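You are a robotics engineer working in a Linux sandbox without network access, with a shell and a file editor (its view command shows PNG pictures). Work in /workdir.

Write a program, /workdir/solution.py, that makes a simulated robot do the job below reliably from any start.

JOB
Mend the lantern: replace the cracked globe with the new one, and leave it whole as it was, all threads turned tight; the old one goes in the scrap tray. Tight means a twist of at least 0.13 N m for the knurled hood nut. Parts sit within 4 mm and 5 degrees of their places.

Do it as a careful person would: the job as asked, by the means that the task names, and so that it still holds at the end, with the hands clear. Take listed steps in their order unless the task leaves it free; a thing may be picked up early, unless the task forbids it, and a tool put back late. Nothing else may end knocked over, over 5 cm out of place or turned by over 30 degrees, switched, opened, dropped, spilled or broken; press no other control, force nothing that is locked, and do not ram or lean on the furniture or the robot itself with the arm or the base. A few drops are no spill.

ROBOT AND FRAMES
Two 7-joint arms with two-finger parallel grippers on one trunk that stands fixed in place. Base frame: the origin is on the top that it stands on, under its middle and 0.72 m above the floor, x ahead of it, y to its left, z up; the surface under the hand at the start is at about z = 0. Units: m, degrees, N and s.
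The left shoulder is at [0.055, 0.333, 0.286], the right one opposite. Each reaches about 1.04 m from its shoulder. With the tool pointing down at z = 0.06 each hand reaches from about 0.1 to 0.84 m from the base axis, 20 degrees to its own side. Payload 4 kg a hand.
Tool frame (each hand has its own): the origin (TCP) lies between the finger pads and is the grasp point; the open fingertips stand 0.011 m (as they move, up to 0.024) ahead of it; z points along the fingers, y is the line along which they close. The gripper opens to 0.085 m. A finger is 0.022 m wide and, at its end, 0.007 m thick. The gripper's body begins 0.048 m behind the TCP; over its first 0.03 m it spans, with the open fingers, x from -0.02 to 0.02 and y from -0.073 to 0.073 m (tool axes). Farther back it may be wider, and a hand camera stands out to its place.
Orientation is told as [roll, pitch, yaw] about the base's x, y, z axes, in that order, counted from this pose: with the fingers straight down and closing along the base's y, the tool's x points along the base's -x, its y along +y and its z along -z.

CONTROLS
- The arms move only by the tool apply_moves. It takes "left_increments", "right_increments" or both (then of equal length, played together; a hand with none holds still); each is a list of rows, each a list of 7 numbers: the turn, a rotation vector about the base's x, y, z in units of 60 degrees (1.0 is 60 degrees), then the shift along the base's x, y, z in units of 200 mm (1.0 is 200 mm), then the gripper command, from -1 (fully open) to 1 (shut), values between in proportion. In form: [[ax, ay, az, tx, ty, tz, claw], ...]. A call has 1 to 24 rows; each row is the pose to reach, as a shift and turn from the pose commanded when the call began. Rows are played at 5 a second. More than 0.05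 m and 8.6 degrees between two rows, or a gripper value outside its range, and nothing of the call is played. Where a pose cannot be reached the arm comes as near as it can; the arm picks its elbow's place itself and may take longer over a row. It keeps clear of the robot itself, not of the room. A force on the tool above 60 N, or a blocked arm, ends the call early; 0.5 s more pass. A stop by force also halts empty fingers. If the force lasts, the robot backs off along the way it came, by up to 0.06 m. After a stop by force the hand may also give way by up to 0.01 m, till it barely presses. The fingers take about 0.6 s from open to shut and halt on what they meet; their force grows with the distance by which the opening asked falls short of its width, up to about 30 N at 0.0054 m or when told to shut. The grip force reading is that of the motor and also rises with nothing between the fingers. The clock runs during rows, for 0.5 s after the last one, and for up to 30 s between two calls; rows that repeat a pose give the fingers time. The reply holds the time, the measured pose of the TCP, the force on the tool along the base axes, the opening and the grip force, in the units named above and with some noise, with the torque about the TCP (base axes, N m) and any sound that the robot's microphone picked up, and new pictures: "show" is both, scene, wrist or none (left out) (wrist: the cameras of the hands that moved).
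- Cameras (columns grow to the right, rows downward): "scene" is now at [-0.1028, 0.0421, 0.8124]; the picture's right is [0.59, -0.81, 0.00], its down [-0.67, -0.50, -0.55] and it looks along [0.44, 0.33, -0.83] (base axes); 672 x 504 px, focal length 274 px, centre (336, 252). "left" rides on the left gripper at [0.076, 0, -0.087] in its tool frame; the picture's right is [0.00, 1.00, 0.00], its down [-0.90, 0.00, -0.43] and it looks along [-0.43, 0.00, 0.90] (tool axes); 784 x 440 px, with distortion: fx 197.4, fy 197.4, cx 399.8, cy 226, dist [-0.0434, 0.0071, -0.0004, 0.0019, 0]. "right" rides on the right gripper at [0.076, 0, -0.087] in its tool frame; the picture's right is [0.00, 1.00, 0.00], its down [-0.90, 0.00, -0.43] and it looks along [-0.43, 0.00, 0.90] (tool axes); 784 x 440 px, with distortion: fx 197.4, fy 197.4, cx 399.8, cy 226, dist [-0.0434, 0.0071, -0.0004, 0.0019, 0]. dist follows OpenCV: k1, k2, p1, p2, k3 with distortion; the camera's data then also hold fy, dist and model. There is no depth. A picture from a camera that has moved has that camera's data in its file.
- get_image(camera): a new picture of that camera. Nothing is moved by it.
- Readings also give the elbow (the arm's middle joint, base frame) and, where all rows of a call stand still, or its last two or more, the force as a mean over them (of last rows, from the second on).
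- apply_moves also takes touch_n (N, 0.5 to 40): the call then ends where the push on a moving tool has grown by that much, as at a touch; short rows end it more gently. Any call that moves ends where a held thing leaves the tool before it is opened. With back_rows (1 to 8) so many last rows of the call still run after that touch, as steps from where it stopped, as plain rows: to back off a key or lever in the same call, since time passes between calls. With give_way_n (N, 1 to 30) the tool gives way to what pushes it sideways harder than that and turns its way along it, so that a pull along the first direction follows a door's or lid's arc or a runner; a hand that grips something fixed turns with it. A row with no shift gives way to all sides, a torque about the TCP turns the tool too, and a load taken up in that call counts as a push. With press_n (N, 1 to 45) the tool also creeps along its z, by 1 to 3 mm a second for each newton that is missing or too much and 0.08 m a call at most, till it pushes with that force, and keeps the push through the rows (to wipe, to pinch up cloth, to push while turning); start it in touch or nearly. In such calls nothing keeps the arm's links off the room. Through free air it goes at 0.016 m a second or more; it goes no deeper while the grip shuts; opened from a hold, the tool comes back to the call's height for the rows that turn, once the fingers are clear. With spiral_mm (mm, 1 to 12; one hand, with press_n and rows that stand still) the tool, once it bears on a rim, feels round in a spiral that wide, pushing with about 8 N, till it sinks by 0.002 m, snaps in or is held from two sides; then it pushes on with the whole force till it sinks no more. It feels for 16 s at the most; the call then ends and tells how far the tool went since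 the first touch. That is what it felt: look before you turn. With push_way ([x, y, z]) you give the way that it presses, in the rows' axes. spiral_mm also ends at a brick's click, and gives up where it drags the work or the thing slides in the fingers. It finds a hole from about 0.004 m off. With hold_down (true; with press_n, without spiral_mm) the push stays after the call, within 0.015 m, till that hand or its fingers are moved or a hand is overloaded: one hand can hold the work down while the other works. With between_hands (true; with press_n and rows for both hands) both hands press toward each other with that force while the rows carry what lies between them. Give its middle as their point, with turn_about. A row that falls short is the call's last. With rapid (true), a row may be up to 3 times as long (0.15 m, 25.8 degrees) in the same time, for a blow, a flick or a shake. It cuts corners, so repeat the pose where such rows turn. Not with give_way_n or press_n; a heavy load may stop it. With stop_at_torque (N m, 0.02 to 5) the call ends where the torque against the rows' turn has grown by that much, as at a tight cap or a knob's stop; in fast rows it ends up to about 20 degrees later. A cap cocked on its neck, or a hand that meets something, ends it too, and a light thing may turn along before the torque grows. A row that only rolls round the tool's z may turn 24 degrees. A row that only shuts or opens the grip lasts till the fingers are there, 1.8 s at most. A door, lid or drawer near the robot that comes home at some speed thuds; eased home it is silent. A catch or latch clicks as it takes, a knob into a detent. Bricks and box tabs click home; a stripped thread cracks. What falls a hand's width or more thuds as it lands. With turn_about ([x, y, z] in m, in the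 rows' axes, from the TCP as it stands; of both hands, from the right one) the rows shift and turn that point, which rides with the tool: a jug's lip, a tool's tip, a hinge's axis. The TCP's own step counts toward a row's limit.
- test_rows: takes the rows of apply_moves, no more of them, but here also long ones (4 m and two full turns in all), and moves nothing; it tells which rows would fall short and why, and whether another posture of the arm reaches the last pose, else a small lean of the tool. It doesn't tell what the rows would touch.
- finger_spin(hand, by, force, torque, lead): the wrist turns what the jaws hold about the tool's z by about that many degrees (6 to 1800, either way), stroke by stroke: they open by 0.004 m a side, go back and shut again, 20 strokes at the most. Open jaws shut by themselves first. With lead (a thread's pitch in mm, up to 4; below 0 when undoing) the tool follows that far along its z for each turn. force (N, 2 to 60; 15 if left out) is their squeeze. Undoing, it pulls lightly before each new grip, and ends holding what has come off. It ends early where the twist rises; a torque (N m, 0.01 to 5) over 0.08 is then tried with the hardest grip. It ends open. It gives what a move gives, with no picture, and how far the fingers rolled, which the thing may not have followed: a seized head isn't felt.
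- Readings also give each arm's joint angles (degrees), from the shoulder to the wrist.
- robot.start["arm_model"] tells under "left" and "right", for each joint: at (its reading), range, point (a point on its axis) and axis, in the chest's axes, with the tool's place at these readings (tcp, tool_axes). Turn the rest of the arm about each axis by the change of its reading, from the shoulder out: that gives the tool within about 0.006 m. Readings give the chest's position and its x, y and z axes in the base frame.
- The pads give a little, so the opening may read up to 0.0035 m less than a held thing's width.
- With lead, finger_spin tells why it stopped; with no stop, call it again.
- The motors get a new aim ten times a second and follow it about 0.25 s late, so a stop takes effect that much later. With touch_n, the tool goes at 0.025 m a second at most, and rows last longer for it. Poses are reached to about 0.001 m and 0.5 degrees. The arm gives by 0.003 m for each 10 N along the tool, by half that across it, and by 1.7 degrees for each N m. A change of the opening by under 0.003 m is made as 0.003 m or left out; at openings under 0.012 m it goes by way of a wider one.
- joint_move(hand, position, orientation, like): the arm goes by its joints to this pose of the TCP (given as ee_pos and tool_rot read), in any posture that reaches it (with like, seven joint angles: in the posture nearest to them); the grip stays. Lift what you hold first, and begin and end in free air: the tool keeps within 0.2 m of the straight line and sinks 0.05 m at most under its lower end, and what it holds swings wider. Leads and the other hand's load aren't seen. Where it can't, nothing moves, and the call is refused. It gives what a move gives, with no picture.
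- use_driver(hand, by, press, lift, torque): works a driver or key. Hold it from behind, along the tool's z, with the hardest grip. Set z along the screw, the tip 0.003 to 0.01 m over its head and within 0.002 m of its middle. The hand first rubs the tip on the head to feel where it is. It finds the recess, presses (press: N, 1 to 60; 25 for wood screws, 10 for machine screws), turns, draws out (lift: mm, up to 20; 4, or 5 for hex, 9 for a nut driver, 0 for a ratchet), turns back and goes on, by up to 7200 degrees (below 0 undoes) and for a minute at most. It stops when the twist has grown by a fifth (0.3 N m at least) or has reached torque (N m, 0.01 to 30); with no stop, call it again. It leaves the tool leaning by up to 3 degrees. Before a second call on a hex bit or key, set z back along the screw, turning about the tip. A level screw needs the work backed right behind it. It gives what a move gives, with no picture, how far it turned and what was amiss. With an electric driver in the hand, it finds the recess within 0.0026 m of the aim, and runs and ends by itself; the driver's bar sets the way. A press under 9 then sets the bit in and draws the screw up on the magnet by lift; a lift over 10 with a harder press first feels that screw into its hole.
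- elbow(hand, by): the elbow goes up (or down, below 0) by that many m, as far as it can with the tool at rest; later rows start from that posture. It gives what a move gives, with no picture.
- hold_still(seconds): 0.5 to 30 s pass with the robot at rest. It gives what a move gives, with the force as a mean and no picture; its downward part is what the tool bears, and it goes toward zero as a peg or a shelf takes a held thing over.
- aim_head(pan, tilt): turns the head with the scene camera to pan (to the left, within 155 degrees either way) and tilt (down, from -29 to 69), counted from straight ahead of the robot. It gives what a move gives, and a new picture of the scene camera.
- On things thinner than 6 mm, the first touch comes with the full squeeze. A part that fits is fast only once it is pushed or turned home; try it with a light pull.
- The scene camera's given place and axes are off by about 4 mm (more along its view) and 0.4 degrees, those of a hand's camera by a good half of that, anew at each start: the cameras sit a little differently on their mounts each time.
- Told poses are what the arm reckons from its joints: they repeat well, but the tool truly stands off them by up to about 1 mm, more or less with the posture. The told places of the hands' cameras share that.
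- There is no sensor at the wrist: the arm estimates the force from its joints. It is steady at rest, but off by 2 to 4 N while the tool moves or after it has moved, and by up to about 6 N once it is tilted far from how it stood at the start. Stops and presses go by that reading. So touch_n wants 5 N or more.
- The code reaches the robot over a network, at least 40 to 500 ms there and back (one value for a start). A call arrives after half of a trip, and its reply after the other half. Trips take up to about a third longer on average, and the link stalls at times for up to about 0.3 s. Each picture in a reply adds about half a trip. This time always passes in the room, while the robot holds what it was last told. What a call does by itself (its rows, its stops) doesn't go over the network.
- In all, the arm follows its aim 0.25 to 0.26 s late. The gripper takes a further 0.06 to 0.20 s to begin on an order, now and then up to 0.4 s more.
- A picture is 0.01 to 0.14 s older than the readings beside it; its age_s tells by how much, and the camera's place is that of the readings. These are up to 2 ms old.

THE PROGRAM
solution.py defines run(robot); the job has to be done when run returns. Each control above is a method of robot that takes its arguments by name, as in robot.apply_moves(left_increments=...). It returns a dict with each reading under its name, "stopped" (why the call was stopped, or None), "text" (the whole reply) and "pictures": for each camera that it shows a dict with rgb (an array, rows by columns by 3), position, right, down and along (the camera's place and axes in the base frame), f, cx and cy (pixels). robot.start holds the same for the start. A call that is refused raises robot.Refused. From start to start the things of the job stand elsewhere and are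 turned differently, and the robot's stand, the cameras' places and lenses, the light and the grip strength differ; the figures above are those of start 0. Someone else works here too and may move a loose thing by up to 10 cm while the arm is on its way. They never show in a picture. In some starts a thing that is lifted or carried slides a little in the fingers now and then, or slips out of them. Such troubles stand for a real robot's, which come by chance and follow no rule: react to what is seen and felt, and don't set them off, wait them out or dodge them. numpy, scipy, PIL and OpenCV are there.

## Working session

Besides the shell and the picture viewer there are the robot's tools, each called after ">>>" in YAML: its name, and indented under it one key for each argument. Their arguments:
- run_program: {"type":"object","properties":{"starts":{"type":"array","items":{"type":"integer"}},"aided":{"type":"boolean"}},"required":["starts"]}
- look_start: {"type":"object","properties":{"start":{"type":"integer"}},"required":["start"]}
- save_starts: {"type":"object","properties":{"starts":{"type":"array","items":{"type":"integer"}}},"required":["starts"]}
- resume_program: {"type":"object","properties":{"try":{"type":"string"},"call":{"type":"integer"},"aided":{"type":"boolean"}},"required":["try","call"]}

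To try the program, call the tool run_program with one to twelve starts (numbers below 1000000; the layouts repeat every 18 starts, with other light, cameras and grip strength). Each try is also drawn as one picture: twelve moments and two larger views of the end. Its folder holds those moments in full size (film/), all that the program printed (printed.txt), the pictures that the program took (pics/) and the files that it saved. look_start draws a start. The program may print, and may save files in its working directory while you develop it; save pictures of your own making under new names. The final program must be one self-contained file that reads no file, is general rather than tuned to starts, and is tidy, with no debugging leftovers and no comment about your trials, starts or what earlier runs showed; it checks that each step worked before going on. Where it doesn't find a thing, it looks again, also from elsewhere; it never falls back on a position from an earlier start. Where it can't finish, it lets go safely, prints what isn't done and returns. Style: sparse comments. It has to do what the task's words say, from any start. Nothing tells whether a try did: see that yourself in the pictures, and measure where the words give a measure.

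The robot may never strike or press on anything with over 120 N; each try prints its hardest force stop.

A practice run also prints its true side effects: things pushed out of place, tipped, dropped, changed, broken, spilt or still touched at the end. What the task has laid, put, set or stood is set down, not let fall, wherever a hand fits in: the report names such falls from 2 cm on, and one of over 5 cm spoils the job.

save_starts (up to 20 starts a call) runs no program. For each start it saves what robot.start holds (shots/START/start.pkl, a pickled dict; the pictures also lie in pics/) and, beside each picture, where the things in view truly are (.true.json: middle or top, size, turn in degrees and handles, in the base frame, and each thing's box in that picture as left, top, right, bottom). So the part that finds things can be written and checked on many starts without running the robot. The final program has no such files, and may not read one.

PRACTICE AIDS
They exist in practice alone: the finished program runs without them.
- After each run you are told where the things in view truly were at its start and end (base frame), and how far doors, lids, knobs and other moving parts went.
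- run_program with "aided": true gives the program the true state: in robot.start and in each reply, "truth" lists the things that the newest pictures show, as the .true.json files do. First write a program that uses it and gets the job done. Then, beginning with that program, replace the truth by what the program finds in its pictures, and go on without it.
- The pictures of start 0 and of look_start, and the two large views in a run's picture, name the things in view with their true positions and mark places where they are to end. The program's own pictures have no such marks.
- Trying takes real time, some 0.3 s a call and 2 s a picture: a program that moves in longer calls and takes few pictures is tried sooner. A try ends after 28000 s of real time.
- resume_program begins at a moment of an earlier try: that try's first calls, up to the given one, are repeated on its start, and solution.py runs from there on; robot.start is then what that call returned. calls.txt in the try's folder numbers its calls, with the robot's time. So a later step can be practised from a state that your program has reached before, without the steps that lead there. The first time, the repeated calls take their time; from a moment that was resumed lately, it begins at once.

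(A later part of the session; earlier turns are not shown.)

```bash
cd /workdir && sed -n '/^#132 /,/^#140 /p' runs/025_start65/log.txt | cut -c1-230; for s in 39 43 45; do grep ' sight(' runs/025_start$s/log.txt | grep None; done; sed -n '/^#280 /,/^#286 /p' runs/025_start39/log.txt | cut -c1-230;  sed -n '/^#221 /,/^#227 /p' runs/025_start43/log.txt | cut -c1-230
```

```text
#132 [283] apply l p=[255.4,281.5,214.8] r=[0.3,-0.3,166.4] F=[0.4,1.2,-0.1] Tz=-0.08 w=48.1 q=[-7,-8,-17,132,-3,56,5]
#132 [283] feel_down(0.0296,0) -> None
#133 [284] apply l p=[255.3,281.7,214.9] r=[0.3,-0.2,166.4] F=[0.4,1.3,-0.3] Tz=-0.08 w=25.3 q=[-7,-8,-17,132,-3,56,5]
#133 [284] pick(heat baffle,None) -> None
#133 [284] parking_place() -> [494.4,342.9,0.0]
#134 [290] apply l p=[255.0,282.6,234.9] r=[0.2,-0.2,166.5] F=[0.2,2.7,0.4] Tz=-0.14 w=5.5 q=[-7,-10,-16,129,-3,61,6] stopped in row 4 (left hand): the held thing left the tool
TROUBLE the heat baffle slipped out of the hand
   #135 T globe guard [0.255, 0.283, 0.197] yaw -135.0 tilt 0
   #135 T heat baffle [0.254, 0.283, 0.256] yaw -131.0 tilt 0
   #135 T cracked globe [0.255, 0.282, 0.194] yaw -135.0 tilt 0
   #135 T storm lantern [0.256, 0.284, 0.175] yaw -135.0 tilt 0
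#135 [292] apply l p=[254.7,283.1,300.0] r=[0.3,-0.2,166.4] F=[0.8,0.6,-14.4] Tz=-0.18 w=5.5 q=[-7,-14,-14,119,-4,75,8]
   #136 T globe guard [0.252, 0.284, 0.132] yaw -133.0 tilt 0
   #136 T heat baffle [0.251, 0.283, 0.191] yaw -129.0 tilt 0
   #136 T cracked globe [0.251, 0.283, 0.129] yaw -134.0 tilt 0
   #136 T storm lantern [0.253, 0.284, 0.11] yaw -135.0 tilt 0
#136 [293] apply l p=[254.9,282.6,300.3] r=[0.3,-0.2,166.4] F=[0.5,0.3,-0.4] Tz=-0.16 w=60.4 q=[-7,-14,-14,119,-4,75,8]
#136 [293] back_away(heat baffle) -> None
#137 [294] apply l p=[352.3,260.2,339.8] r=[0.1,9.9,166.5] F=[0.4,0.5,0.0] Tz=-0.05 w=60.4 q=[-6,-8,-16,108,-3,70,5]
#139 [297] apply l p=[350.6,55.5,340.8] r=[-0.2,14.9,-163.4] F=[0.7,0.3,0.9] Tz=-0.03 w=60.4 q=[35,9,-23,93,19,75,-78]
#141 [300] apply l p=[487.5,227.1,339.1] r=[0.0,25.2,166.7] F=[-0.6,0.2,1.2] Tz=-0.04 w=60.4 q=[-2,1,-16,105,1,49,-1]
#143 [303] apply l p=[442.9,443.8,339.4] r=[0.1,15.1,136.5] F=[0.3,0.2,-0.4] Tz=0.04 w=60.4 q=[-40,9,-14,93,-12,73,72]
#145 [306] apply l p=[351.7,260.7,339.9] r=[-0.1,10.1,56.4] F=[0.6,0.5,-1.5] Tz=-0.05 w=60.4 q=[-25,3,-31,99,-7,83,119]
#147 [308] apply l p=[350.9,261.9,339.2] r=[4.1,7.6,78.2] F=[-0.3,0.3,-0.4] Tz=0.0 w=60.4 q=[-23,3,-30,98,-6,84,96]
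#148 [311] apply l p=[347.2,261.1,336.4] r=[-1.6,-4.8,177.3] F=[0.3,0.4,-0.4] Tz=-0.15 w=60.4 q=[-13,3,-28,99,2,84,-13]
#149 [315] apply l p=[351.9,260.7,340.0] r=[0.0,9.8,-83.3] F=[-0.6,1.7,-0.1] Tz=-0.26 w=60.4 q=[-2,3,-26,99,10,84,-121]
#150 [315] hunt(heat baffle,[255.3,283.4,193.0]) -> None at [251.0,282.4,173.0]
#150 [315] stance_to_take(heat baffle,[251.0,282.4,173.0],None) -> St(166,0.0,0)
#151 [345] apply l p=[351.9,260.8,339.9] r=[0.0,9.7,-83.4] F=[-0.6,1.8,-0.2] Tz=-0.27 w=48.5 q=[-3,3,-26,99,10,84,-121]
#152 [349] apply l p=[265.1,280.7,256.7] r=[-1.5,-0.3,179.8] F=[0.1,0.5,-0.6] Tz=-0.12 w=48.5 q=[-7,-10,-18,124,-2,65,-10]
#153 [350] apply l p=[250.8,282.5,245.1] r=[0.1,0.2,165.9] F=[0.4,1.2,-0.7] Tz=-0.12 w=48.5 q=[-5,-12,-14,128,-3,63,6]
#154 [350] sight(heat baffle,[251.0,282.4,173.0],0.0200) -> [251.1,283.2,173.0]
#155 [352] apply l p=[251.1,282.9,244.6] r=[0.1,0.2,166.0] F=[0.0,1.6,-0.8] Tz=-0.1 w=48.5 q=[-5,-12,-14,128,-3,63,6]
#156 [354] apply l p=[251.1,283.2,214.2] r=[0.1,0.1,166.0] F=[-0.3,0.5,0.1] Tz=-0.05 w=48.5 q=[-4,-8,-15,133,-3,56,5]
#156 [354] feel_down(0.0301,0) -> None
#157 [355] apply l p=[251.2,283.2,214.3] r=[0.1,0.1,166.0] F=[-0.1,0.3,0.4] Tz=-0.09 w=23.9 q=[-4,-8,-15,133,-3,56,5]
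#157 [355] pick(heat baffle,None) -> None
#157 [355] parking_place() -> [494.4,342.9,0.0]
   #158 T heat baffle [0.251, 0.283, 0.211] yaw -128.0 tilt 0
#158 [360] apply l p=[251.1,283.2,234.6] r=[0.1,0.1,166.0] F=[0.1,0.2,-0.6] Tz=-0.21 w=23.9 q=[-4,-11,-14,130,-3,60,6]
   #159 T heat baffle [0.251, 0.283, 0.261] yaw -128.0 tilt 0
#159 [362] apply l p=[250.7,282.8,284.2] r=[0.1,0.1,166.0] F=[-0.9,0.7,-0.9] Tz=-0.19 w=23.9 q=[-4,-14,-13,122,-4,71,7]
   #160 T heat baffle [0.495, 0.343, 0.048] yaw -112.0 tilt 0
#160 [365] apply l p=[495.4,343.3,70.8] r=[0.0,0.2,-178.4] F=[-0.1,-0.4,-1.0] Tz=-0.16 w=23.9 q=[-5,36,-5,107,5,38,-4]
#161 [365] look_in_hand() -> <[495.2,343.6,28.9] t0.0 s0.72> foot [-0.3,-0.3,41.9] ax [0.2,0.0,-57.3]
#162 [366] apply l p=[493.8,342.1,71.9] r=[0.0,0.1,-178.4] F=[-0.7,0.0,-1.3] Tz=-0.17 w=23.9 q=[-5,35,-5,107,5,38,-4]
   #163 T heat baffle [0.495, 0.342, 0.018] yaw -112.0 tilt 0
#163 [371] apply l p=[494.7,342.2,41.2] r=[0.1,0.1,-178.4] F=[0.4,0.6,-1.1] Tz=-0.1 w=23.9 q=[-5,39,-4,108,5,33,-4] stopped in row 19 (left hand): TOUCH
#163 [371] feel_down(0.0300,0.0120) -> -0.0007
#164 [372] apply l p=[493.8,341.9,41.5] r=[0.1,0.2,-178.4] F=[0.1,1.3,-1.4] Tz=-0.18 w=48.5 q=[-5,39,-4,108,5,33,-4]
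#165 [373] apply l p=[494.3,341.9,81.8] r=[0.1,-0.1,-178.4] F=[-0.1,-0.2,0.9] Tz=-0.22 w=48.5 q=[-5,34,-5,106,4,40,-4]
#165 [373] set_down([494.4,342.9,0.0]) -> True
#165 [373] put_aside(heat baffle) -> True
#165 [373] stance_to_take(globe guard,[254.4,282.9,90.0],None) -> St(236,35,1)
#166 [376] apply l p=[493.6,342.0,280.3] r=[0.1,-0.1,-178.4] F=[-1.1,-0.2,-0.3] Tz=-0.13 w=48.5 q=[-6,19,-6,89,2,73,-2]
#167 [377] apply l p=[494.0,342.0,279.6] r=[0.1,-0.2,-178.4] F=[-0.9,-0.5,-0.1] Tz=-0.06 w=25.3 q=[-6,19,-6,89,2,73,-2]
#168 [380] apply l p=[281.7,255.2,280.2] r=[0.5,34.8,-123.1] F=[-0.6,0.3,0.7] Tz=-0.18 w=25.3 q=[41,-1,-19,124,32,76,-130]
#169 [381] apply l p=[281.6,255.3,222.4] r=[-0.6,35.2,-124.2] F=[-0.1,-0.1,0.5] Tz=-0.13 w=25.3 q=[42,6,-20,131,36,67,-140]
#170 [381] sight(globe guard,[254.4,282.9,90.0],0.0200) -> [252.8,284.8,90.0]
#171 [384] apply l p=[280.5,256.3,223.0] r=[0.3,35.0,-123.2] F=[-0.8,0.3,0.1] Tz=-0.24 w=25.3 q=[42,6,-20,131,35,67,-140]
#172 [386] apply l p=[279.6,256.2,182.8] r=[0.3,35.0,-123.2] F=[0.5,0.3,-0.1] Tz=-0.04 w=25.3 q=[44,12,-20,135,40,60,-149]
#172 [386] feel_down(0.0401,0) -> None
#173 [387] apply l p=[279.6,256.1,182.9] r=[0.4,35.0,-123.1] F=[0.6,0.0,0.1] Tz=-0.06 w=15.2 q=[44,12,-20,135,40,60,-149]
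#173 [387] pick(globe guard,None) -> None
#173 [387] parking_place() -> [614.4,602.9,0.0]
   #174 T globe guard [0.251, 0.284, 0.152] yaw -132.0 tilt 0
#174 [396] apply l p=[279.7,256.5,202.9] r=[0.4,35.0,-123.1] F=[-0.2,-0.5,-0.8] Tz=-0.17 w=15.2 q=[43,9,-20,133,37,64,-145]
   #175 T globe guard [0.253, 0.286, 0.284] yaw -134.0 tilt 2
#175 [399] apply l p=[279.5,256.5,336.3] r=[0.4,35.0,-123.1] F=[0.6,-0.3,0.0] Tz=-0.18 w=14.8 q=[40,-5,-19,116,30,86,-122]
   #176 T globe guard [0.516, 0.518, 0.089] yaw -102.0 tilt 5
#176 [402] apply l p=[553.4,506.2,141.8] r=[0.4,35.0,-88.6] F=[-1.1,-0.5,-2.0] Tz=-0.29 w=14.4 q=[4,39,6,94,40,54,-116]
   #177 T globe guard [0.614, 0.606, 0.07] yaw -87.0 tilt 5
#177 [404] apply l p=[654.4,604.9,123.3] r=[-0.2,35.0,-73.6] F=[-1.6,-0.9,-1.9] Tz=-0.39 w=14.4 q=[-7,60,6,53,31,74,-106]
#178 [404] look_in_hand() -> <[613.0,609.8,28.0] t4.6 s0.87> foot [-41.2,-38.0,87.6] ax [29.0,-0.3,-49.4]
   #179 T globe guard [0.615, 0.603, 0.073] yaw -88.0 tilt 1
#179 [405] apply l p=[654.3,605.0,126.3] r=[-0.4,30.7,-74.3] F=[-1.2,-0.2,-1.3] Tz=-0.36 w=14.4 q=[-10,58,4,53,29,74,-104]
   #180 T globe guard [0.614, 0.603, 0.042] yaw -88.0 tilt 0
#180 [408] apply l p=[653.8,605.2,95.1] r=[-0.5,30.2,-74.3] F=[-1.0,-0.1,-0.3] Tz=-0.3 w=14.4 q=[-10,60,4,54,28,70,-105] stopped in row 11 (left hand): TOUCH
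#180 [408] feel_down(0.0302,0.0120) -> -0.0010
#181 [408] apply l p=[653.7,605.1,95.1] r=[-0.5,30.2,-74.3] F=[-0.6,-0.3,-0.5] Tz=-0.31 w=25.3 q=[-10,60,4,55,28,70,-105]
#182 [410] apply l p=[653.2,604.8,135.4] r=[-0.5,30.2,-74.3] F=[-0.4,-0.2,-1.3] Tz=-0.26 w=25.3 q=[-10,58,4,53,28,74,-102]
#182 [410] set_down([614.4,602.9,0.0]) -> True
#182 [410] put_aside(globe guard) -> True
#183 [413] apply l p=[451.3,509.3,299.7] r=[0.0,10.3,-155.4] F=[0.5,-0.1,0.8] Tz=-0.15 w=25.3 q=[-48,12,-28,97,7,62,-7]
#184 [413] measure_tray() -> None [451.6,507.1,4.0]
#184 [413] stance_to_take(cracked globe,[254.4,282.9,90.0],[451.6,507.1,4.0]) -> St(256,35,0)
#185 [415] apply l p=[451.6,509.7,299.5] r=[0.1,10.1,-155.2] F=[0.7,-0.3,0.9] Tz=-0.16 w=85.1 q=[-48,12,-28,96,7,63,-7]
#186 [418] apply l p=[253.7,282.6,240.3] r=[-0.1,35.3,-103.8] F=[-0.4,0.3,-0.4] Tz=-0.31 w=85.1 q=[45,5,-11,127,27,75,-146]
#187 [419] apply l p=[254.7,282.9,195.0] r=[-0.2,34.9,-103.7] F=[-0.7,0.9,-0.6] Tz=-0.23 w=85.1 q=[46,11,-10,132,30,66,-152]
#188 [419] sight(cracked globe,[254.4,282.9,90.0],0.0200) -> [250.5,283.6,90.0]
#189 [421] apply l p=[250.6,283.9,195.1] r=[-0.1,34.7,-103.7] F=[-0.4,0.2,-0.2] Tz=-0.33 w=85.1 q=[46,11,-11,132,29,66,-152]
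#190 [424] apply l p=[250.2,283.5,154.8] r=[-0.1,34.7,-103.7] F=[0.6,0.1,0.1] Tz=-0.19 w=85.1 q=[47,17,-10,136,33,58,-159]
#190 [424] feel_down(0.0401,0) -> None
#191 [426] apply l p=[250.1,283.5,154.9] r=[-0.1,34.7,-103.7] F=[0.6,0.0,0.3] Tz=-0.2 w=80.0 q=[47,17,-10,136,33,58,-159]
#191 [426] pick(cracked globe,[451.6,507.1,4.0]) -> None
#192 [427] apply l p=[250.1,283.5,175.2] r=[-0.1,34.7,-103.6] F=[0.6,-0.7,-0.6] Tz=-0.13 w=79.6 q=[46,14,-10,134,31,62,-155]
   #193 T cracked globe [0.25, 0.284, 0.262] yaw -136.0 tilt 0
#193 [430] apply l p=[249.7,284.0,307.7] r=[-0.1,34.7,-103.6] F=[-0.5,0.1,-1.7] Tz=-0.31 w=79.6 q=[44,-2,-10,119,25,88,-138]
   #194 T cracked globe [0.452, 0.506, 0.073] yaw -108.0 tilt 1
#194 [434] apply l p=[452.1,506.2,118.9] r=[0.1,35.4,-75.5] F=[-0.8,-0.3,-2.5] Tz=-0.41 w=79.6 q=[8,37,13,108,36,50,-129]
#195 [434] look_in_hand() -> <[452.5,506.3,32.3] t0.4 s0.86> foot [-50.1,0.3,70.6] ax [32.9,-0.2,-46.9]
   #196 T cracked globe [0.451, 0.508, 0.094] yaw -108.0 tilt 0
#196 [436] apply l p=[450.8,507.8,140.1] r=[0.0,34.9,-75.6] F=[-0.4,0.0,-1.7] Tz=-0.33 w=79.6 q=[8,34,13,107,35,53,-126]
   #197 T cracked globe [0.452, 0.507, 0.043] yaw -108.0 tilt 0
#197 [440] apply l p=[451.9,507.4,88.8] r=[0.0,34.9,-75.6] F=[-0.4,-0.8,0.0] Tz=-0.36 w=79.6 q=[8,40,13,108,37,46,-131] stopped in row 16 (left hand): TOUCH
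#197 [440] feel_down(0.0495,0.0120) -> -0.0018
#198 [441] apply l p=[451.9,507.4,88.7] r=[-0.1,34.9,-75.6] F=[-0.4,-0.3,-0.1] Tz=-0.38 w=85.1 q=[8,40,13,108,37,46,-131]
#199 [442] apply l p=[451.1,507.3,128.8] r=[0.0,34.8,-75.6] F=[-0.4,0.3,-1.7] Tz=-0.32 w=85.1 q=[8,35,12,107,35,52,-127]
#199 [442] set_down([451.6,507.1,4.0]) -> True
#200 [446] apply l p=[452.2,507.3,301.0] r=[-0.1,9.9,-156.1] F=[-0.3,0.7,-0.3] Tz=-0.16 w=85.1 q=[-36,11,-14,96,4,63,-3]
#201 [446] measure_tray() -> None [452.4,507.9,4.0]
#202 [446] sight(cracked globe,[451.6,507.1,4.0],0.0300) -> None
#202 [446] scrap(cracked globe) -> True
#203 [447] apply l p=[452.1,507.1,300.3] r=[-0.1,9.8,-156.0] F=[-0.2,0.7,-0.3] Tz=-0.16 w=60.4 q=[-36,11,-14,96,4,63,-3]
#204 [450] apply l p=[253.7,283.2,261.6] r=[0.0,0.1,-103.4] F=[0.4,0.4,-0.9] Tz=-0.11 w=60.4 q=[-25,-14,-29,125,-7,67,-77]
#206 [453] apply l p=[254.6,283.1,261.6] r=[-0.1,0.1,166.3] F=[-0.7,0.4,-0.3] Tz=-0.16 w=60.4 q=[-6,-12,-15,125,-3,66,6]
#207 [453] measure_rod() -> None C [251.5,282.4,0.0]
#207 [453] stance_to_take(new globe,[125.4,147.2,0.0],[251.5,282.4,90.0]) -> St(100,-35,0)
#208 [455] apply l p=[254.5,283.1,262.0] r=[-0.1,0.1,166.5] F=[-0.6,0.4,-0.1] Tz=-0.19 w=85.1 q=[-6,-12,-15,125,-3,66,6]
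#209 [458] apply l p=[125.2,147.1,240.6] r=[0.3,-35.2,99.3] F=[-0.9,-0.2,-0.7] Tz=-0.46 w=85.1 q=[40,24,-46,110,12,89,-13]
#210 [460] elbow l p=[125.7,147.2,240.4] r=[0.4,-35.1,99.4] F=[-0.9,-0.5,-0.8] Tz=-0.47 w=85.1 q=[64,18,-14,111,5,87,0] left hand out of reach, approached as far as the arm can: row 1
#211 [461] apply l p=[124.8,147.1,164.9] r=[-0.2,-35.1,99.8] F=[0.2,0.0,0.4] Tz=-0.24 w=85.1 q=[66,26,-12,117,7,73,-2]
#212 [461] sight(new globe,[125.4,147.2,0.0],0.1400) -> [124.8,148.3,0.0]
#213 [463] apply l p=[125.3,149.0,119.9] r=[-0.2,-35.0,99.8] F=[-0.2,0.4,0.8] Tz=-0.2 w=85.1 q=[66,32,-12,120,8,65,-4]
#214 [464] apply l p=[124.5,148.1,104.9] r=[0.4,-35.0,99.4] F=[-1.8,-0.2,1.0] Tz=-0.31 w=85.1 q=[66,34,-12,120,8,62,-4]
#215 [464] sight(new globe,[124.8,148.3,0.0],0.0200) -> [124.7,148.0,0.0]
#216 [467] apply l p=[124.6,147.4,64.7] r=[0.4,-34.9,99.4] F=[-0.9,0.1,-0.5] Tz=-0.37 w=85.1 q=[67,39,-11,121,10,55,-5]
#216 [467] feel_down(0.0399,0) -> None
#217 [469] apply l p=[124.7,147.0,64.9] r=[0.4,-34.9,99.4] F=[-0.9,0.2,0.2] Tz=-0.33 w=80.8 q=[67,39,-11,121,10,56,-5]
#217 [469] pick(new globe,[251.5,282.4,90.0]) -> None
   #218 T globe [0.124, 0.147, 0.059] yaw 74.0 tilt 0
#218 [471] apply l p=[124.3,147.7,84.8] r=[0.4,-34.9,99.4] F=[-1.0,0.2,-1.9] Tz=-0.35 w=80.8 q=[67,36,-11,121,9,59,-5]
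   #219 T globe [0.125, 0.147, 0.084] yaw 74.0 tilt 0
#219 [472] apply l p=[124.6,147.6,110.2] r=[0.4,-34.8,99.4] F=[-0.5,-0.4,-1.4] Tz=-0.36 w=80.8 q=[66,33,-12,120,8,63,-4]
   #220 T globe [0.254, 0.281, 0.282] yaw 138.0 tilt 0
#220 [476] apply l p=[252.3,281.2,308.0] r=[0.0,-34.9,166.1] F=[-1.5,0.6,-3.1] Tz=-0.15 w=80.4 q=[24,12,12,103,-1,100,3]
#221 [476] look_in_hand() -> <[252.8,281.7,241.6] t0.5 s0.61> foot [38.3,-0.6,54.3] ax [-32.4,0.0,-47.2]
   #222 T globe [0.253, 0.282, 0.276] yaw 138.0 tilt 0
#222 [477] apply l p=[250.9,282.1,302.5] r=[0.0,-34.9,166.2] F=[-0.4,0.3,-1.6] Tz=-0.16 w=80.4 q=[24,13,12,104,-1,98,3]
   #223 T globe [0.253, 0.281, 0.177] yaw 138.0 tilt 0
#223 [482] apply l p=[251.2,281.1,203.6] r=[0.0,-34.9,166.2] F=[-0.3,-1.0,-2.3] Tz=-0.18 w=80.4 q=[25,21,14,114,-3,80,5]
   #224 T globe [0.253, 0.282, 0.151] yaw 138.0 tilt 1
#224 [483] apply l p=[251.3,281.8,177.6] r=[0.2,-35.3,166.0] F=[-1.0,-0.6,-1.2] Tz=-0.21 w=80.4 q=[24,24,14,116,-3,76,6]
   #225 T globe [0.253, 0.282, 0.147] yaw 138.0 tilt 1
#225 [485] apply l p=[251.1,282.5,172.7] r=[0.2,-35.3,166.0] F=[0.1,0.8,-3.0] Tz=-0.1 w=80.4 q=[24,25,14,116,-4,75,6]
#225 [485] line_up(St(166,-35,0),..) -> 0.0163
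   #226 T globe [0.252, 0.282, 0.129] yaw 138.0 tilt 0
#226 [488] apply l p=[250.8,282.6,155.6] r=[0.2,-35.2,166.0] F=[-0.7,0.4,-0.7] Tz=-0.11 w=80.4 q=[24,27,13,117,-4,72,7] stopped in row 11 (left hand): TOUCH
#226 [488] feel_down(0.0163,0.0060) -> -0.0008
#227 [489] apply l p=[250.8,282.6,155.6] r=[0.2,-35.2,166.0] F=[-0.6,0.4,-0.8] Tz=-0.09 w=85.1 q=[24,27,13,117,-4,72,7]
#228 [490] apply l p=[251.0,282.7,196.0] r=[0.2,-35.1,166.0] F=[-1.6,1.1,-1.3] Tz=-0.21 w=85.1 q=[24,22,14,115,-3,79,6]
#228 [490] seat() -> True
#229 [490] sits_well(new globe) -> True
#229 [490] put_on(new globe) -> True
#230 [492] apply l p=[250.9,282.3,239.5] r=[0.2,-35.1,166.0] F=[-0.2,1.7,-1.3] Tz=-0.11 w=85.1 q=[24,18,14,111,-2,87,5]
#231 [493] apply l p=[250.9,282.2,239.5] r=[-0.4,-35.4,166.3] F=[-0.3,0.8,-1.2] Tz=-0.1 w=60.4 q=[24,18,14,111,-2,87,4]
#232 [496] apply l p=[251.7,282.4,262.6] r=[0.2,0.3,-104.3] F=[0.2,0.1,-0.5] Tz=-0.3 w=60.4 q=[27,-13,10,126,3,67,-94]
#234 [500] apply l p=[251.0,282.3,261.6] r=[-0.2,-0.3,166.1] F=[-1.2,0.4,0.0] Tz=-0.21 w=60.4 q=[47,-15,25,127,7,67,-11]
#235 [500] measure_rod() -> None C [251.4,282.8,0.0]
#235 [500] stance_to_take(globe guard,[614.4,602.9,0.0],[251.4,282.8,90.0]) -> St(286,35,1)
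#236 [502] apply l p=[251.2,282.3,261.7] r=[-0.1,-0.3,166.3] F=[-1.3,0.3,-0.1] Tz=-0.18 w=25.3 q=[47,-15,25,126,7,67,-11]
#237 [505] apply l p=[619.9,532.3,231.6] r=[-9.7,27.4,-97.5] F=[-1.3,0.2,-0.9] Tz=-0.36 w=25.3 q=[16,50,50,63,-7,76,-63]
#238 [507] elbow l p=[619.7,530.9,231.5] r=[-9.6,27.5,-97.8] F=[-0.7,0.1,-0.8] Tz=-0.25 w=25.3 q=[2,44,15,62,19,77,-80] left hand out of reach, approached as far as the arm can: row 1
< truncated lines 164-485 >
... [588] feel_down(0.0516,0.0060) -> -0.0006
#291 [589] apply l p=[252.3,353.8,213.7] r=[0.0,-0.1,-172.7] F=[1.1,-0.6,1.1] Tz=0.04 w=48.4 q=[16,-10,20,134,4,56,-6]
#292 [591] apply l p=[252.3,354.3,254.4] r=[0.0,0.0,-172.8] F=[1.0,-1.0,1.6] Tz=0.03 w=48.4 q=[16,-14,18,128,5,65,-8]
#292 [591] seat() -> True
#293 [591] sits_well(heat baffle) -> True
#293 [591] put_on(heat baffle) -> True
#294 [592] apply l p=[252.2,354.2,254.1] r=[0.0,-0.1,-172.8] F=[0.9,-1.0,1.5] Tz=0.03 w=60.4 q=[16,-14,18,128,5,65,-8]
#295 [595] apply l p=[254.6,353.7,261.8] r=[0.0,0.2,-83.0] F=[0.4,-2.1,0.7] Tz=0.0 w=60.4 q=[-3,-13,3,126,1,67,-91]
#297 [599] apply l p=[254.4,353.8,261.5] r=[-0.3,-0.1,-172.9] F=[-0.3,-0.7,0.1] Tz=0.01 w=60.4 q=[15,-14,17,127,5,67,-8]
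#298 [599] measure_rod() -> None C [254.4,353.8,0.0]
#298 [599] stance_to_take(hood,[634.5,433.7,0.0],[254.4,353.8,177.0]) -> St(190,0.0,0)
#299 [600] apply l p=[254.5,353.8,261.5] r=[-0.3,-0.1,-172.9] F=[-0.3,-0.9,0.1] Tz=0.02 w=72.4 q=[15,-14,17,127,5,67,-8]
#300 [603] apply l p=[634.2,433.8,144.2] r=[0.1,-0.2,-169.8] F=[-1.1,-0.2,1.8] Tz=-0.01 w=72.4 q=[0,46,22,70,-17,68,12]
#301 [603] sight(hood,[634.5,433.7,0.0],0.1400) -> [634.1,433.7,0.0]
#302 [605] apply l p=[634.4,433.7,75.5] r=[0.1,0.2,-169.8] F=[0.7,-0.3,1.7] Tz=0.13 w=72.4 q=[0,50,20,74,-18,58,13]
#303 [605] sight(hood,[634.1,433.7,0.0],0.0200) -> [633.8,433.5,0.0]
#304 [608] apply l p=[633.9,433.4,44.0] r=[0.1,0.1,-169.8] F=[0.2,0.2,-0.5] Tz=0.07 w=72.4 q=[0,53,19,76,-19,54,13]
#304 [608] feel_down(0.0310,0) -> None
#305 [609] apply l p=[633.9,433.4,44.3] r=[0.1,0.2,-169.9] F=[0.3,-0.2,-0.6] Tz=0.07 w=51.2 q=[0,53,19,76,-19,54,13]
#305 [609] pick(hood,[254.4,353.8,177.0]) -> None
   #306 T lantern hood [0.634, 0.433, 0.039] yaw -131.0 tilt 0
#306 [611] apply l p=[634.3,433.0,64.9] r=[0.1,0.2,-169.9] F=[0.7,-1.4,0.2] Tz=0.02 w=51.2 q=[0,51,21,75,-20,57,14]
   #307 T lantern hood [0.634, 0.433, 0.047] yaw -131.0 tilt 0
#307 [612] apply l p=[634.2,433.4,73.7] r=[0.1,0.1,-169.9] F=[-0.6,-1.4,0.4] Tz=-0.01 w=51.2 q=[0,51,21,75,-19,58,14]
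   #308 T lantern hood [0.594, 0.425, 0.049] yaw -131.0 tilt 0
#308 [613] apply l p=[593.4,424.8,74.8] r=[0.1,0.4,-169.9] F=[0.0,0.0,1.3] Tz=-0.01 w=51.2 q=[2,46,21,85,-19,52,15]
   #309 T lantern hood [0.254, 0.354, 0.26] yaw -134.0 tilt 0
#309 [616] apply l p=[254.0,354.0,286.5] r=[0.1,-0.2,-172.9] F=[-1.2,0.8,-0.2] Tz=0.13 w=51.2 q=[19,-16,19,123,5,72,-9]
#310 [616] look_in_hand() -> <[254.5,354.2,242.8] t1.0 s0.88> foot [0.6,-0.2,43.7] ax [0.8,-0.0,-57.3]
   #311 T lantern hood [0.253, 0.353, 0.254] yaw -135.0 tilt 0
#311 [618] apply l p=[253.2,353.3,280.1] r=[0.0,0.3,-173.4] F=[-0.2,-0.3,3.0] Tz=0.11 w=51.2 q=[19,-16,19,124,5,71,-9]
   #312 T lantern hood [0.254, 0.354, 0.215] yaw -134.0 tilt 0
#312 [620] apply l p=[253.9,353.4,240.4] r=[0.0,-0.3,-172.9] F=[0.5,-1.0,1.6] Tz=0.11 w=51.2 q=[18,-12,20,130,5,62,-8]
   #313 T lantern hood [0.253, 0.354, 0.209] yaw -134.0 tilt 0
#313 [622] apply l p=[253.2,353.7,234.9] r=[0.1,-0.3,-172.9] F=[0.6,-0.9,0.9] Tz=0.05 w=51.2 q=[18,-12,21,131,5,61,-7]
#313 [622] line_up(St(187,0.0,0),..) -> 0.0142
   #314 T lantern hood [0.254, 0.354, 0.195] yaw -134.0 tilt 0
#314 [624] apply l p=[253.4,353.7,221.0] r=[0.1,-0.3,-172.9] F=[-0.4,-0.5,1.6] Tz=0.15 w=51.2 q=[18,-11,21,133,4,58,-7] stopped in row 10 (left hand): TOUCH
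#314 [624] feel_down(0.0142,0.0060) -> 0.0003
#315 [625] apply l p=[253.4,353.7,220.9] r=[0.1,-0.3,-172.9] F=[-0.5,-0.6,1.1] Tz=0.15 w=72.4 q=[18,-11,21,133,4,58,-7]
#316 [627] apply l p=[252.6,353.6,261.7] r=[0.1,-0.2,-172.9] F=[0.0,-0.6,1.5] Tz=-0.02 w=72.4 q=[18,-14,19,127,5,67,-8]
#316 [627] seat() -> True
#317 [627] sits_well(hood) -> True
#317 [627] put_on(hood) -> True
#317 [627] stance_to_take(hood nut,[454.5,373.7,0.0],[254.4,353.8,213.0]) -> St(306,0.0,0)
#318 [628] apply l p=[252.7,353.7,261.2] r=[0.1,-0.3,-172.9] F=[-0.1,-0.4,1.4] Tz=-0.02 w=45.6 q=[18,-14,19,127,5,67,-8]
#319 [632] apply l p=[420.3,370.9,251.1] r=[-0.1,0.0,-74.6] F=[0.0,-0.8,1.3] Tz=-0.01 w=45.6 q=[11,11,21,106,-4,64,-94]
#320 [633] apply l p=[454.1,373.6,239.8] r=[-0.3,0.2,-53.8] F=[-0.6,-0.9,1.7] Tz=0.08 w=45.6 q=[12,17,24,101,-7,64,-112]
#321 [634] apply l p=[453.8,373.5,126.2] r=[0.1,0.0,-53.4] F=[-0.3,-0.6,2.6] Tz=0.08 w=45.6 q=[10,26,22,112,-14,44,-107]
#322 [634] sight(hood nut,[454.5,373.7,0.0],0.1400) -> [454.4,375.1,0.0]
#323 [636] apply l p=[455.1,375.6,56.2] r=[-0.1,0.2,-53.9] F=[0.1,-0.6,0.8] Tz=0.11 w=45.6 q=[6,35,18,115,-19,33,-101]
#324 [636] sight(hood nut,[454.4,375.1,0.0],0.0200) -> [454.3,375.5,0.0]
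#325 [638] apply l p=[454.3,375.2,56.0] r=[0.0,0.1,-53.9] F=[0.0,-1.0,1.2] Tz=-0.04 w=45.6 q=[6,35,18,116,-19,33,-101]
#326 [640] apply l p=[454.1,374.8,25.8] r=[-0.1,0.1,-53.9] F=[-0.5,0.1,1.1] Tz=0.11 w=45.6 q=[5,38,16,116,-21,28,-100]
#326 [640] feel_down(0.0300,0) -> None
#327 [642] apply l p=[454.1,374.8,26.1] r=[0.0,0.1,-53.9] F=[-0.7,0.3,1.3] Tz=0.12 w=22.8 q=[5,38,16,116,-21,28,-100]
#327 [642] pick(hood nut,[254.4,353.8,213.0]) -> None
   #328 T knurled hood nut [0.455, 0.375, 0.029] yaw 103.0 tilt 0
#328 [643] apply l p=[455.0,374.7,46.4] r=[0.0,0.1,-53.9] F=[-0.9,0.1,-0.4] Tz=0.03 w=22.8 q=[6,36,18,116,-20,31,-100]
   #329 T knurled hood nut [0.454, 0.375, 0.038] yaw 103.0 tilt 0
#329 [644] apply l p=[454.4,375.1,55.7] r=[0.0,0.1,-53.9] F=[-0.5,1.2,1.4] Tz=0.0 w=22.8 q=[6,35,18,116,-19,33,-101]
   #330 T knurled hood nut [0.252, 0.355, 0.253] yaw 114.0 tilt 1
#330 [647] apply l p=[253.5,353.5,268.7] r=[0.2,-0.4,-43.1] F=[-0.5,-0.8,0.5] Tz=0.05 w=22.8 q=[24,-16,23,126,6,68,-141]
#331 [647] look_in_hand() -> <[253.4,354.1,243.1] t1.0 s0.69> foot [0.7,0.3,25.6] ax [0.1,0.0,-57.3]
   #332 T knurled hood nut [0.253, 0.354, 0.246] yaw 115.0 tilt 0
#332 [648] apply l p=[254.8,353.1,261.9] r=[-0.1,0.4,-42.7] F=[-0.9,0.9,-0.2] Tz=0.05 w=22.8 q=[24,-14,23,126,6,67,-141]
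   #333 T knurled hood nut [0.254, 0.354, 0.241] yaw 114.0 tilt 0
#333 [649] apply l p=[254.8,353.3,256.9] r=[0.2,-0.1,-43.1] F=[-0.2,0.2,0.3] Tz=-0.01 w=22.8 q=[23,-15,23,128,6,66,-140]
   #334 T knurled hood nut [0.254, 0.354, 0.234] yaw 114.0 tilt 0
#334 [651] apply l p=[254.7,352.9,250.5] r=[0.2,-0.2,-43.1] F=[0.6,-1.5,0.7] Tz=-0.03 w=22.8 q=[23,-14,23,129,6,64,-140]
#334 [651] line_up(St(317,0.0,0),..) -> 0.0119
   #335 T knurled hood nut [0.255, 0.354, 0.227] yaw 114.0 tilt 0
#335 [653] apply l p=[255.5,352.7,243.4] r=[0.2,-0.2,-43.1] F=[-1.1,1.2,0.5] Tz=0.04 w=22.8 q=[23,-13,24,130,6,63,-140] stopped in row 6 (left hand): TOUCH
#335 [653] feel_down(0.0059,0.0050) -> -0.0012
#336 [660] apply l p=[255.4,354.3,242.6] r=[0.1,-0.3,53.0] F=[-0.1,3.8,3.8] Tz=0.04 w=22.8 q=[90,-40,53,130,32,79,75]
#337 [661] apply l p=[255.2,354.0,242.7] r=[0.1,-0.4,53.0] F=[1.1,2.5,0.7] Tz=0.02 w=22.8 q=[90,-40,53,130,32,79,75]
#338 [662] apply l p=[255.2,353.3,242.9] r=[0.2,-0.5,53.0] F=[0.2,1.5,-8.9] Tz=0.04 w=22.8 q=[90,-40,53,130,32,79,75]
   #339 T lantern hood [0.254, 0.352, 0.195] yaw -134.0 tilt 0
   #339 T knurled hood nut [0.255, 0.352, 0.227] yaw -149.0 tilt 0
#339 [664] apply l p=[255.3,353.0,242.9] r=[0.2,-0.5,53.1] F=[0.5,3.6,-1.0] Tz=0.03 w=22.8 q=[90,-40,53,130,32,79,75]
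#339 [664] nut_comes_away() -> False
#339 [664] start_thread() -> True
   #340 T lantern hood [0.254, 0.354, 0.195] yaw -134.0 tilt 0
#340 [665] apply l p=[255.1,352.5,243.5] r=[-0.2,-0.2,53.1] F=[-0.3,-0.3,-0.2] Tz=0.06 w=45.6 q=[90,-40,52,130,32,79,75]
#341 [666] apply l p=[254.5,352.9,267.9] r=[-0.2,-0.2,53.1] F=[-0.7,-1.5,0.6] Tz=-0.05 w=45.6 q=[88,-40,49,126,30,83,76]
#342 [669] elbow l p=[254.7,352.5,267.9] r=[0.0,-0.2,53.0] F=[0.3,-0.9,-0.2] Tz=-0.05 w=45.6 q=[16,-14,17,126,5,68,126] left hand out of reach, approached as far as the arm can: row 1
#343 [671] apply l p=[255.0,353.4,268.6] r=[-0.1,-0.1,103.7] F=[-0.2,1.0,0.2] Tz=0.03 w=45.6 q=[6,-14,10,125,2,68,79]
#344 [675] apply l p=[254.3,353.8,269.2] r=[-0.1,0.3,-154.4] F=[0.1,-1.9,-0.3] Tz=0.06 w=45.6 q=[-14,-13,-5,125,-1,68,-16]
#345 [678] apply l p=[254.4,353.4,269.3] r=[0.0,-0.1,-52.8] F=[0.0,-1.3,0.9] Tz=-0.09 w=45.6 q=[-36,-14,-22,124,-6,69,-110]
#346 [678] sight(hood,[254.4,353.8,177.0],0.0200) -> [253.8,353.6,177.0]
#347 [680] apply l p=[254.8,354.0,256.9] r=[0.0,-0.1,-53.0] F=[-0.7,-0.1,1.8] Tz=0.08 w=45.6 q=[-36,-13,-22,126,-5,66,-110]
#348 [682] apply l p=[253.7,353.6,257.2] r=[0.0,-0.1,-53.0] F=[0.0,0.5,1.1] Tz=0.09 w=45.6 q=[-36,-13,-22,126,-5,66,-110]
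#349 [684] apply l p=[255.0,354.3,256.6] r=[0.0,-0.1,-53.0] F=[-0.5,-1.3,1.5] Tz=-0.07 w=45.6 q=[-36,-13,-22,126,-5,66,-110]
#350 [686] apply l p=[253.9,353.2,256.6] r=[0.0,-0.1,-53.0] F=[-0.8,-1.5,-0.2] Tz=0.02 w=45.6 q=[-36,-13,-22,126,-5,66,-110]
#351 [687] apply l p=[253.9,353.2,245.1] r=[0.0,-0.1,-53.1] F=[-1.3,-0.1,0.2] Tz=-0.06 w=45.6 q=[-36,-12,-22,128,-5,63,-110]
#351 [687] over_nut(0.0058,120.0000) -> None C [254.4,353.8,0.0]
#352 [688] apply l p=[254.5,353.5,244.7] r=[0.1,-0.1,-53.1] F=[-0.9,1.6,0.1] Tz=-0.08 w=23.6 q=[-36,-12,-22,128,-5,63,-111]
#353 [696] apply l p=[254.7,353.3,244.2] r=[0.1,0.1,66.9] F=[0.1,-0.3,1.1] Tz=0.03 w=23.6 q=[6,-12,11,129,2,63,116]
#354 [697] apply l p=[254.7,353.3,244.2] r=[0.1,0.1,66.9] F=[-0.2,-0.4,1.2] Tz=0.03 w=34.8 q=[6,-12,11,129,2,63,116]
#355 [702] apply l p=[254.2,353.1,244.5] r=[0.3,0.0,-52.7] F=[-0.1,-1.9,1.9] Tz=0.02 w=34.8 q=[-36,-12,-23,128,-5,63,-111]
#356 [703] apply l p=[254.5,353.4,244.3] r=[0.3,0.0,-52.8] F=[0.3,0.7,2.0] Tz=0.04 w=22.8 q=[-36,-12,-23,128,-5,63,-111]
   #357 T knurled hood nut [0.254, 0.353, 0.225] yaw 90.0 tilt 0
#357 [708] apply l p=[254.5,353.3,243.5] r=[0.0,0.1,66.9] F=[0.0,0.2,1.3] Tz=-0.05 w=22.8 q=[8,-12,12,129,3,63,116]
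#358 [709] apply l p=[254.5,353.3,243.5] r=[0.0,0.1,66.9] F=[-0.8,0.4,1.2] Tz=-0.02 w=35.6 q=[8,-12,12,129,3,63,116]
#359 [714] apply l p=[254.1,353.1,243.4] r=[-0.1,-0.1,-52.9] F=[-0.5,-1.4,0.4] Tz=0.05 w=35.6 q=[-35,-12,-22,128,-5,63,-111]
#360 [715] apply l p=[254.5,353.4,243.5] r=[0.0,-0.1,-53.0] F=[0.6,0.6,0.5] Tz=0.06 w=23.6 q=[-35,-12,-22,128,-5,63,-111]
#361 [720] apply l p=[254.6,353.3,242.7] r=[0.1,0.1,67.0] F=[-1.0,-0.1,0.3] Tz=0.06 w=23.6 q=[8,-12,12,129,3,62,116]
#362 [721] apply l p=[254.6,353.3,242.6] r=[0.2,0.1,67.1] F=[-1.2,0.4,0.2] Tz=0.08 w=35.6 q=[8,-12,12,129,3,62,116]
#363 [726] apply l p=[254.0,353.7,242.4] r=[0.0,0.0,-52.7] F=[0.3,-0.1,1.1] Tz=0.03 w=35.6 q=[-35,-12,-22,128,-5,63,-112]
#364 [727] apply l p=[254.1,353.8,242.5] r=[0.1,0.0,-52.7] F=[1.0,-0.2,0.6] Tz=0.07 w=23.6 q=[-34,-12,-21,129,-5,62,-112]
#365 [732] apply l p=[254.2,352.9,241.9] r=[-0.2,0.1,66.8] F=[0.3,-3.9,1.7] Tz=0.07 w=23.6 q=[7,-12,11,130,2,62,116]
#366 [733] apply l p=[253.9,354.0,241.9] r=[-0.1,0.1,66.8] F=[-0.2,-1.4,1.9] Tz=0.04 w=35.6 q=[6,-12,11,130,2,62,117]
#367 [738] apply l p=[254.3,353.1,241.8] r=[0.2,-0.1,-52.9] F=[-0.7,-1.4,1.0] Tz=-0.06 w=35.6 q=[-36,-12,-22,129,-5,62,-111]
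#368 [738] apply l p=[254.6,353.2,241.8] r=[0.2,-0.1,-53.0] F=[0.6,0.0,1.0] Tz=-0.15 w=22.8 q=[-36,-12,-22,129,-5,62,-111]
#369 [740] apply l p=[254.5,353.3,241.7] r=[0.2,-0.1,-88.7] F=[-1.0,-1.1,0.2] Tz=-0.05 w=22.8 q=[-28,-12,-17,129,-4,62,-77] stopped in row 4 (left hand): the torque grew by the amount asked
#370 [741] apply l p=[254.5,353.3,241.7] r=[0.2,-0.1,-88.7] F=[-1.3,-1.4,0.1] Tz=-0.03 w=35.6 q=[-28,-12,-17,129,-4,62,-78]
#371 [742] apply l p=[254.5,353.2,241.7] r=[0.2,-0.1,-88.7] F=[-1.2,-1.5,0.1] Tz=-0.03 w=45.6 q=[-28,-12,-17,129,-4,62,-78]
#372 [743] apply l p=[254.3,353.3,266.8] r=[0.3,-0.1,-88.7] F=[-1.4,-0.5,-0.3] Tz=-0.03 w=45.6 q=[-28,-14,-16,125,-4,68,-77]
#373 [744] apply l p=[254.3,353.3,266.5] r=[0.2,-0.1,-98.0] F=[-1.0,-0.9,0.2] Tz=-0.07 w=45.6 q=[-26,-13,-14,125,-4,68,-68]
#374 [744] sight(hood,[254.4,353.8,177.0],0.0200) -> [253.4,353.4,177.0]
#375 [746] apply l p=[254.4,354.2,254.9] r=[0.2,-0.1,-97.9] F=[0.0,0.1,1.6] Tz=0.02 w=45.6 q=[-26,-12,-14,127,-4,65,-68]
#376 [748] apply l p=[253.6,353.5,253.6] r=[0.2,-0.1,-97.9] F=[-1.0,-1.5,1.4] Tz=0.07 w=45.6 q=[-26,-13,-14,127,-4,65,-68]
#377 [750] apply l p=[254.4,354.3,254.5] r=[0.2,-0.1,-97.9] F=[0.0,-0.9,1.0] Tz=0.03 w=45.6 q=[-26,-12,-14,127,-4,65,-68]
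#378 [752] apply l p=[254.4,353.5,254.1] r=[0.2,-0.1,-97.9] F=[0.1,-0.2,2.0] Tz=-0.01 w=45.6 q=[-26,-12,-15,127,-4,65,-69]
#379 [753] apply l p=[254.2,353.3,242.2] r=[0.2,-0.1,-97.9] F=[-1.3,-0.4,2.4] Tz=-0.01 w=45.6 q=[-26,-12,-15,129,-4,62,-69]
#379 [753] over_nut(0.0031,75) -> None C [254.1,353.7,0.0]
   #380 T knurled hood nut [0.254, 0.353, 0.223] yaw 137.0 tilt 0
#380 [762] finge l p=[254.3,353.2,241.6] r=[-0.1,-0.2,112.1] F=[-2.6,-1.4,1.1] Tz=0.01 w=35.6 q=[4,-12,9,130,2,62,71] fingers rolled: 150.0 strokes: 2
#381 [766] apply l p=[254.0,353.3,241.1] r=[0.2,0.0,-97.8] F=[0.7,1.7,1.9] Tz=0.01 w=35.6 q=[-20,-11,-10,129,-2,62,-71]
#382 [774] finge l p=[254.5,353.0,241.7] r=[0.1,0.3,112.3] F=[-0.3,0.3,-0.1] Tz=0.06 w=35.2 q=[5,-12,10,130,2,62,72] fingers rolled: 150.0 strokes: 2
#383 [778] apply l p=[254.1,352.9,241.6] r=[0.0,-0.1,-98.1] F=[-0.7,-1.5,1.6] Tz=0.03 w=35.2 q=[-20,-11,-10,129,-2,62,-71]
#384 [786] finge l p=[254.3,353.7,241.2] r=[0.1,-0.1,111.8] F=[1.4,-0.5,1.7] Tz=-0.04 w=35.6 q=[6,-12,11,129,2,62,72] fingers rolled: 150.0 strokes: 2
#385 [790] apply l p=[255.0,353.6,241.5] r=[0.1,0.0,-97.7] F=[-0.4,0.4,1.0] Tz=-0.06 w=35.6 q=[-19,-11,-9,129,-2,62,-72]
#386 [799] finge l p=[254.6,353.2,240.6] r=[0.0,0.0,111.9] F=[-0.8,-0.6,1.0] Tz=0.04 w=34.4 q=[7,-12,11,130,3,62,71] fingers rolled: 150.0 strokes: 2
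#387 [802] apply l p=[254.1,353.2,240.1] r=[0.0,0.0,-97.9] F=[-0.6,-1.7,0.6] Tz=0.12 w=34.4 q=[-18,-11,-9,129,-2,62,-72]
#388 [811] finge l p=[254.2,353.7,239.9] r=[0.0,0.2,111.9] F=[-1.2,-1.1,1.6] Tz=0.03 w=35.6 q=[8,-12,12,130,3,62,71] fingers rolled: 150.0 strokes: 2
#389 [814] apply l p=[254.2,353.5,240.8] r=[0.0,0.0,-97.9] F=[-0.9,-0.1,2.4] Tz=-0.03 w=35.6 q=[-18,-11,-8,129,-2,62,-72]
   #390 T knurled hood nut [0.254, 0.353, 0.221] yaw 107.0 tilt 0
#390 [823] finge l p=[254.6,353.0,240.4] r=[0.1,0.0,112.0] F=[-1.3,-1.2,0.3] Tz=0.01 w=35.6 q=[8,-12,12,130,3,62,71] fingers rolled: 150.0 strokes: 2
#391 [827] apply l p=[254.7,353.4,240.3] r=[0.1,-0.1,-97.6] F=[-1.6,-1.0,1.3] Tz=0.0 w=35.6 q=[-17,-11,-8,129,-2,62,-72]
#392 [838] finge l p=[254.4,353.2,240.1] r=[0.0,-0.2,-105.2] F=[-1.9,-1.7,0.2] Tz=-0.02 w=34.4 q=[-16,-11,-7,129,-2,62,-65] fingers rolled: 2.0 strokes: 2 stopped: the twist at the wrist rose to the torque asked for
#393 [839] apply l p=[254.3,353.2,240.0] r=[0.0,-0.2,-98.0] F=[-0.6,-1.3,2.1] Tz=0.01 w=34.4 q=[-17,-11,-8,129,-2,62,-72]
#394 [850] finge l p=[254.3,353.0,239.9] r=[0.0,-0.2,-108.0] F=[1.2,-1.3,1.3] Tz=0.04 w=35.6 q=[-16,-11,-7,129,-2,62,-62] fingers rolled: 2.0 strokes: 2 stopped: the twist at the wrist rose to the torque asked for
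#394 [850] tighten() -> True
#394 [850] put_on(hood nut) -> True
#395 [852] apply l p=[254.1,352.9,360.6] r=[0.1,-0.2,-108.0] F=[-2.0,-0.1,1.2] Tz=0.05 w=35.6 q=[-16,-16,-5,110,-2,86,-62]
```

```bash
cd /workdir
cat > dev/lg.py <<'E'
import sys,re
run,a,b=sys.argv[1],int(sys.argv[2]),int(sys.argv[3]); n=0
for l in open(f'/workdir/runs/{run}/log.txt'):
    m=re.match(r'\s*#(\d+)',l)
    if m: n=int(m.group(1))
    if a<=n<=b and not (len(sys.argv)>4 and re.match(r'#\d+ \[\d+\] (apply|elbow|finge|joint)',l)): print(re.sub(r' Tz=\S+','',l.rstrip())[:190])
E
cat dev/lib.py | head -40
python - <<'E'
import glob,re,numpy as np
for f in sorted(glob.glob('/workdir/runs/02[135]*/log.txt')):
    out=[]
    for l in open(f):
        m=re.search(r' sight\((.*?),\[(.*?)\],0.1400\) -> (.*)',l)
        if m:
            a=np.array(eval(m[2])); b=eval(m[3])
            if b is None or np.linalg.norm(a-b)>4: out.append((m[1],m[2],m[3]))
        if re.search(' T (scrap tray|lantern leaflet)',l): out.append(l.strip()[:70])
    if out: print(f.split('/')[-2],out[:3])
E
```

```text
import sys,pickle,json,glob
for _f in sorted(glob.glob('/workdir/src/*.py')): exec(compile(open(_f).read(),_f,'exec'))
from PIL import Image
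def start(s): return pickle.load(open(f'/workdir/shots/{s}/start.pkl','rb'))
def truth(s):
    T={}
    for ss in (s%18,s%18+18,s):
      for c in ('scene','left','right'):
        j=json.load(open(f'/workdir/shots/{ss}/pics/000_{c}.true.json'))
        for t in (j if isinstance(j,list) else j.get('things',j.get('truth'))): T[t['name']]=t
    return T
def save(ims,cols,name='/tmp/a.png'):
    ims=[np.clip(i,0,255).astype(np.uint8) for i in ims]; ims=[np.dstack([i]*3) if i.ndim==2 else i for i in ims]
    ims+=[0*ims[0]]*(-len(ims)%cols)
    Image.fromarray(np.vstack([np.hstack(ims[i:i+cols]) for i in range(0,len(ims),cols)])).save(name)
FIX4=np.array([-.00038,-.00075,-.0077,.08,.17,.04])
np.set_printoptions(precision=2,suppress=True,linewidth=170)
def V(f,w=None,fix=FIX4):
    d=pickle.load(open('/workdir/runs/'+f+'.pkl','rb')); v=View(d['pic'],fix); v.d=d
    w=d.get('w',w)
    if w is not None: mask_gripper(v,d['p'],d['R'],w)
    return v
def show(v,part=None,s=None,P=None,h=80,size=400,mask=True):
    sc=size/(2*h)
    u=v.project(P if P is not None else s.foot+s.axis*part.rings[0][1]).round().astype(int)
    rgb=v.picture['rgb'].copy()
    if mask: rgb[...,1]=np.where(v.hidden,np.minimum(rgb[...,1].astype(int)+40,255),rgb[...,1])
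    im=np.array(Image.fromarray(rgb).crop((u[0]-h,u[1]-h,u[0]+h,u[1]+h)).resize((size,size),Image.BICUBIC))
    if part and s:
      for r,z,_ in part.rings:
        for p in (v.project(circle(s.foot,s.axis,r,z,40 if r>.02 else 12))-u+h+.5)*sc-.5: cv2.circle(im,tuple(p.round().astype(int)),1,(255,0,0),-1)
    return im
025_start39 [('globe guard', '606.3,632.6,0.0', '[552.1,691.3,0.0]')]
```

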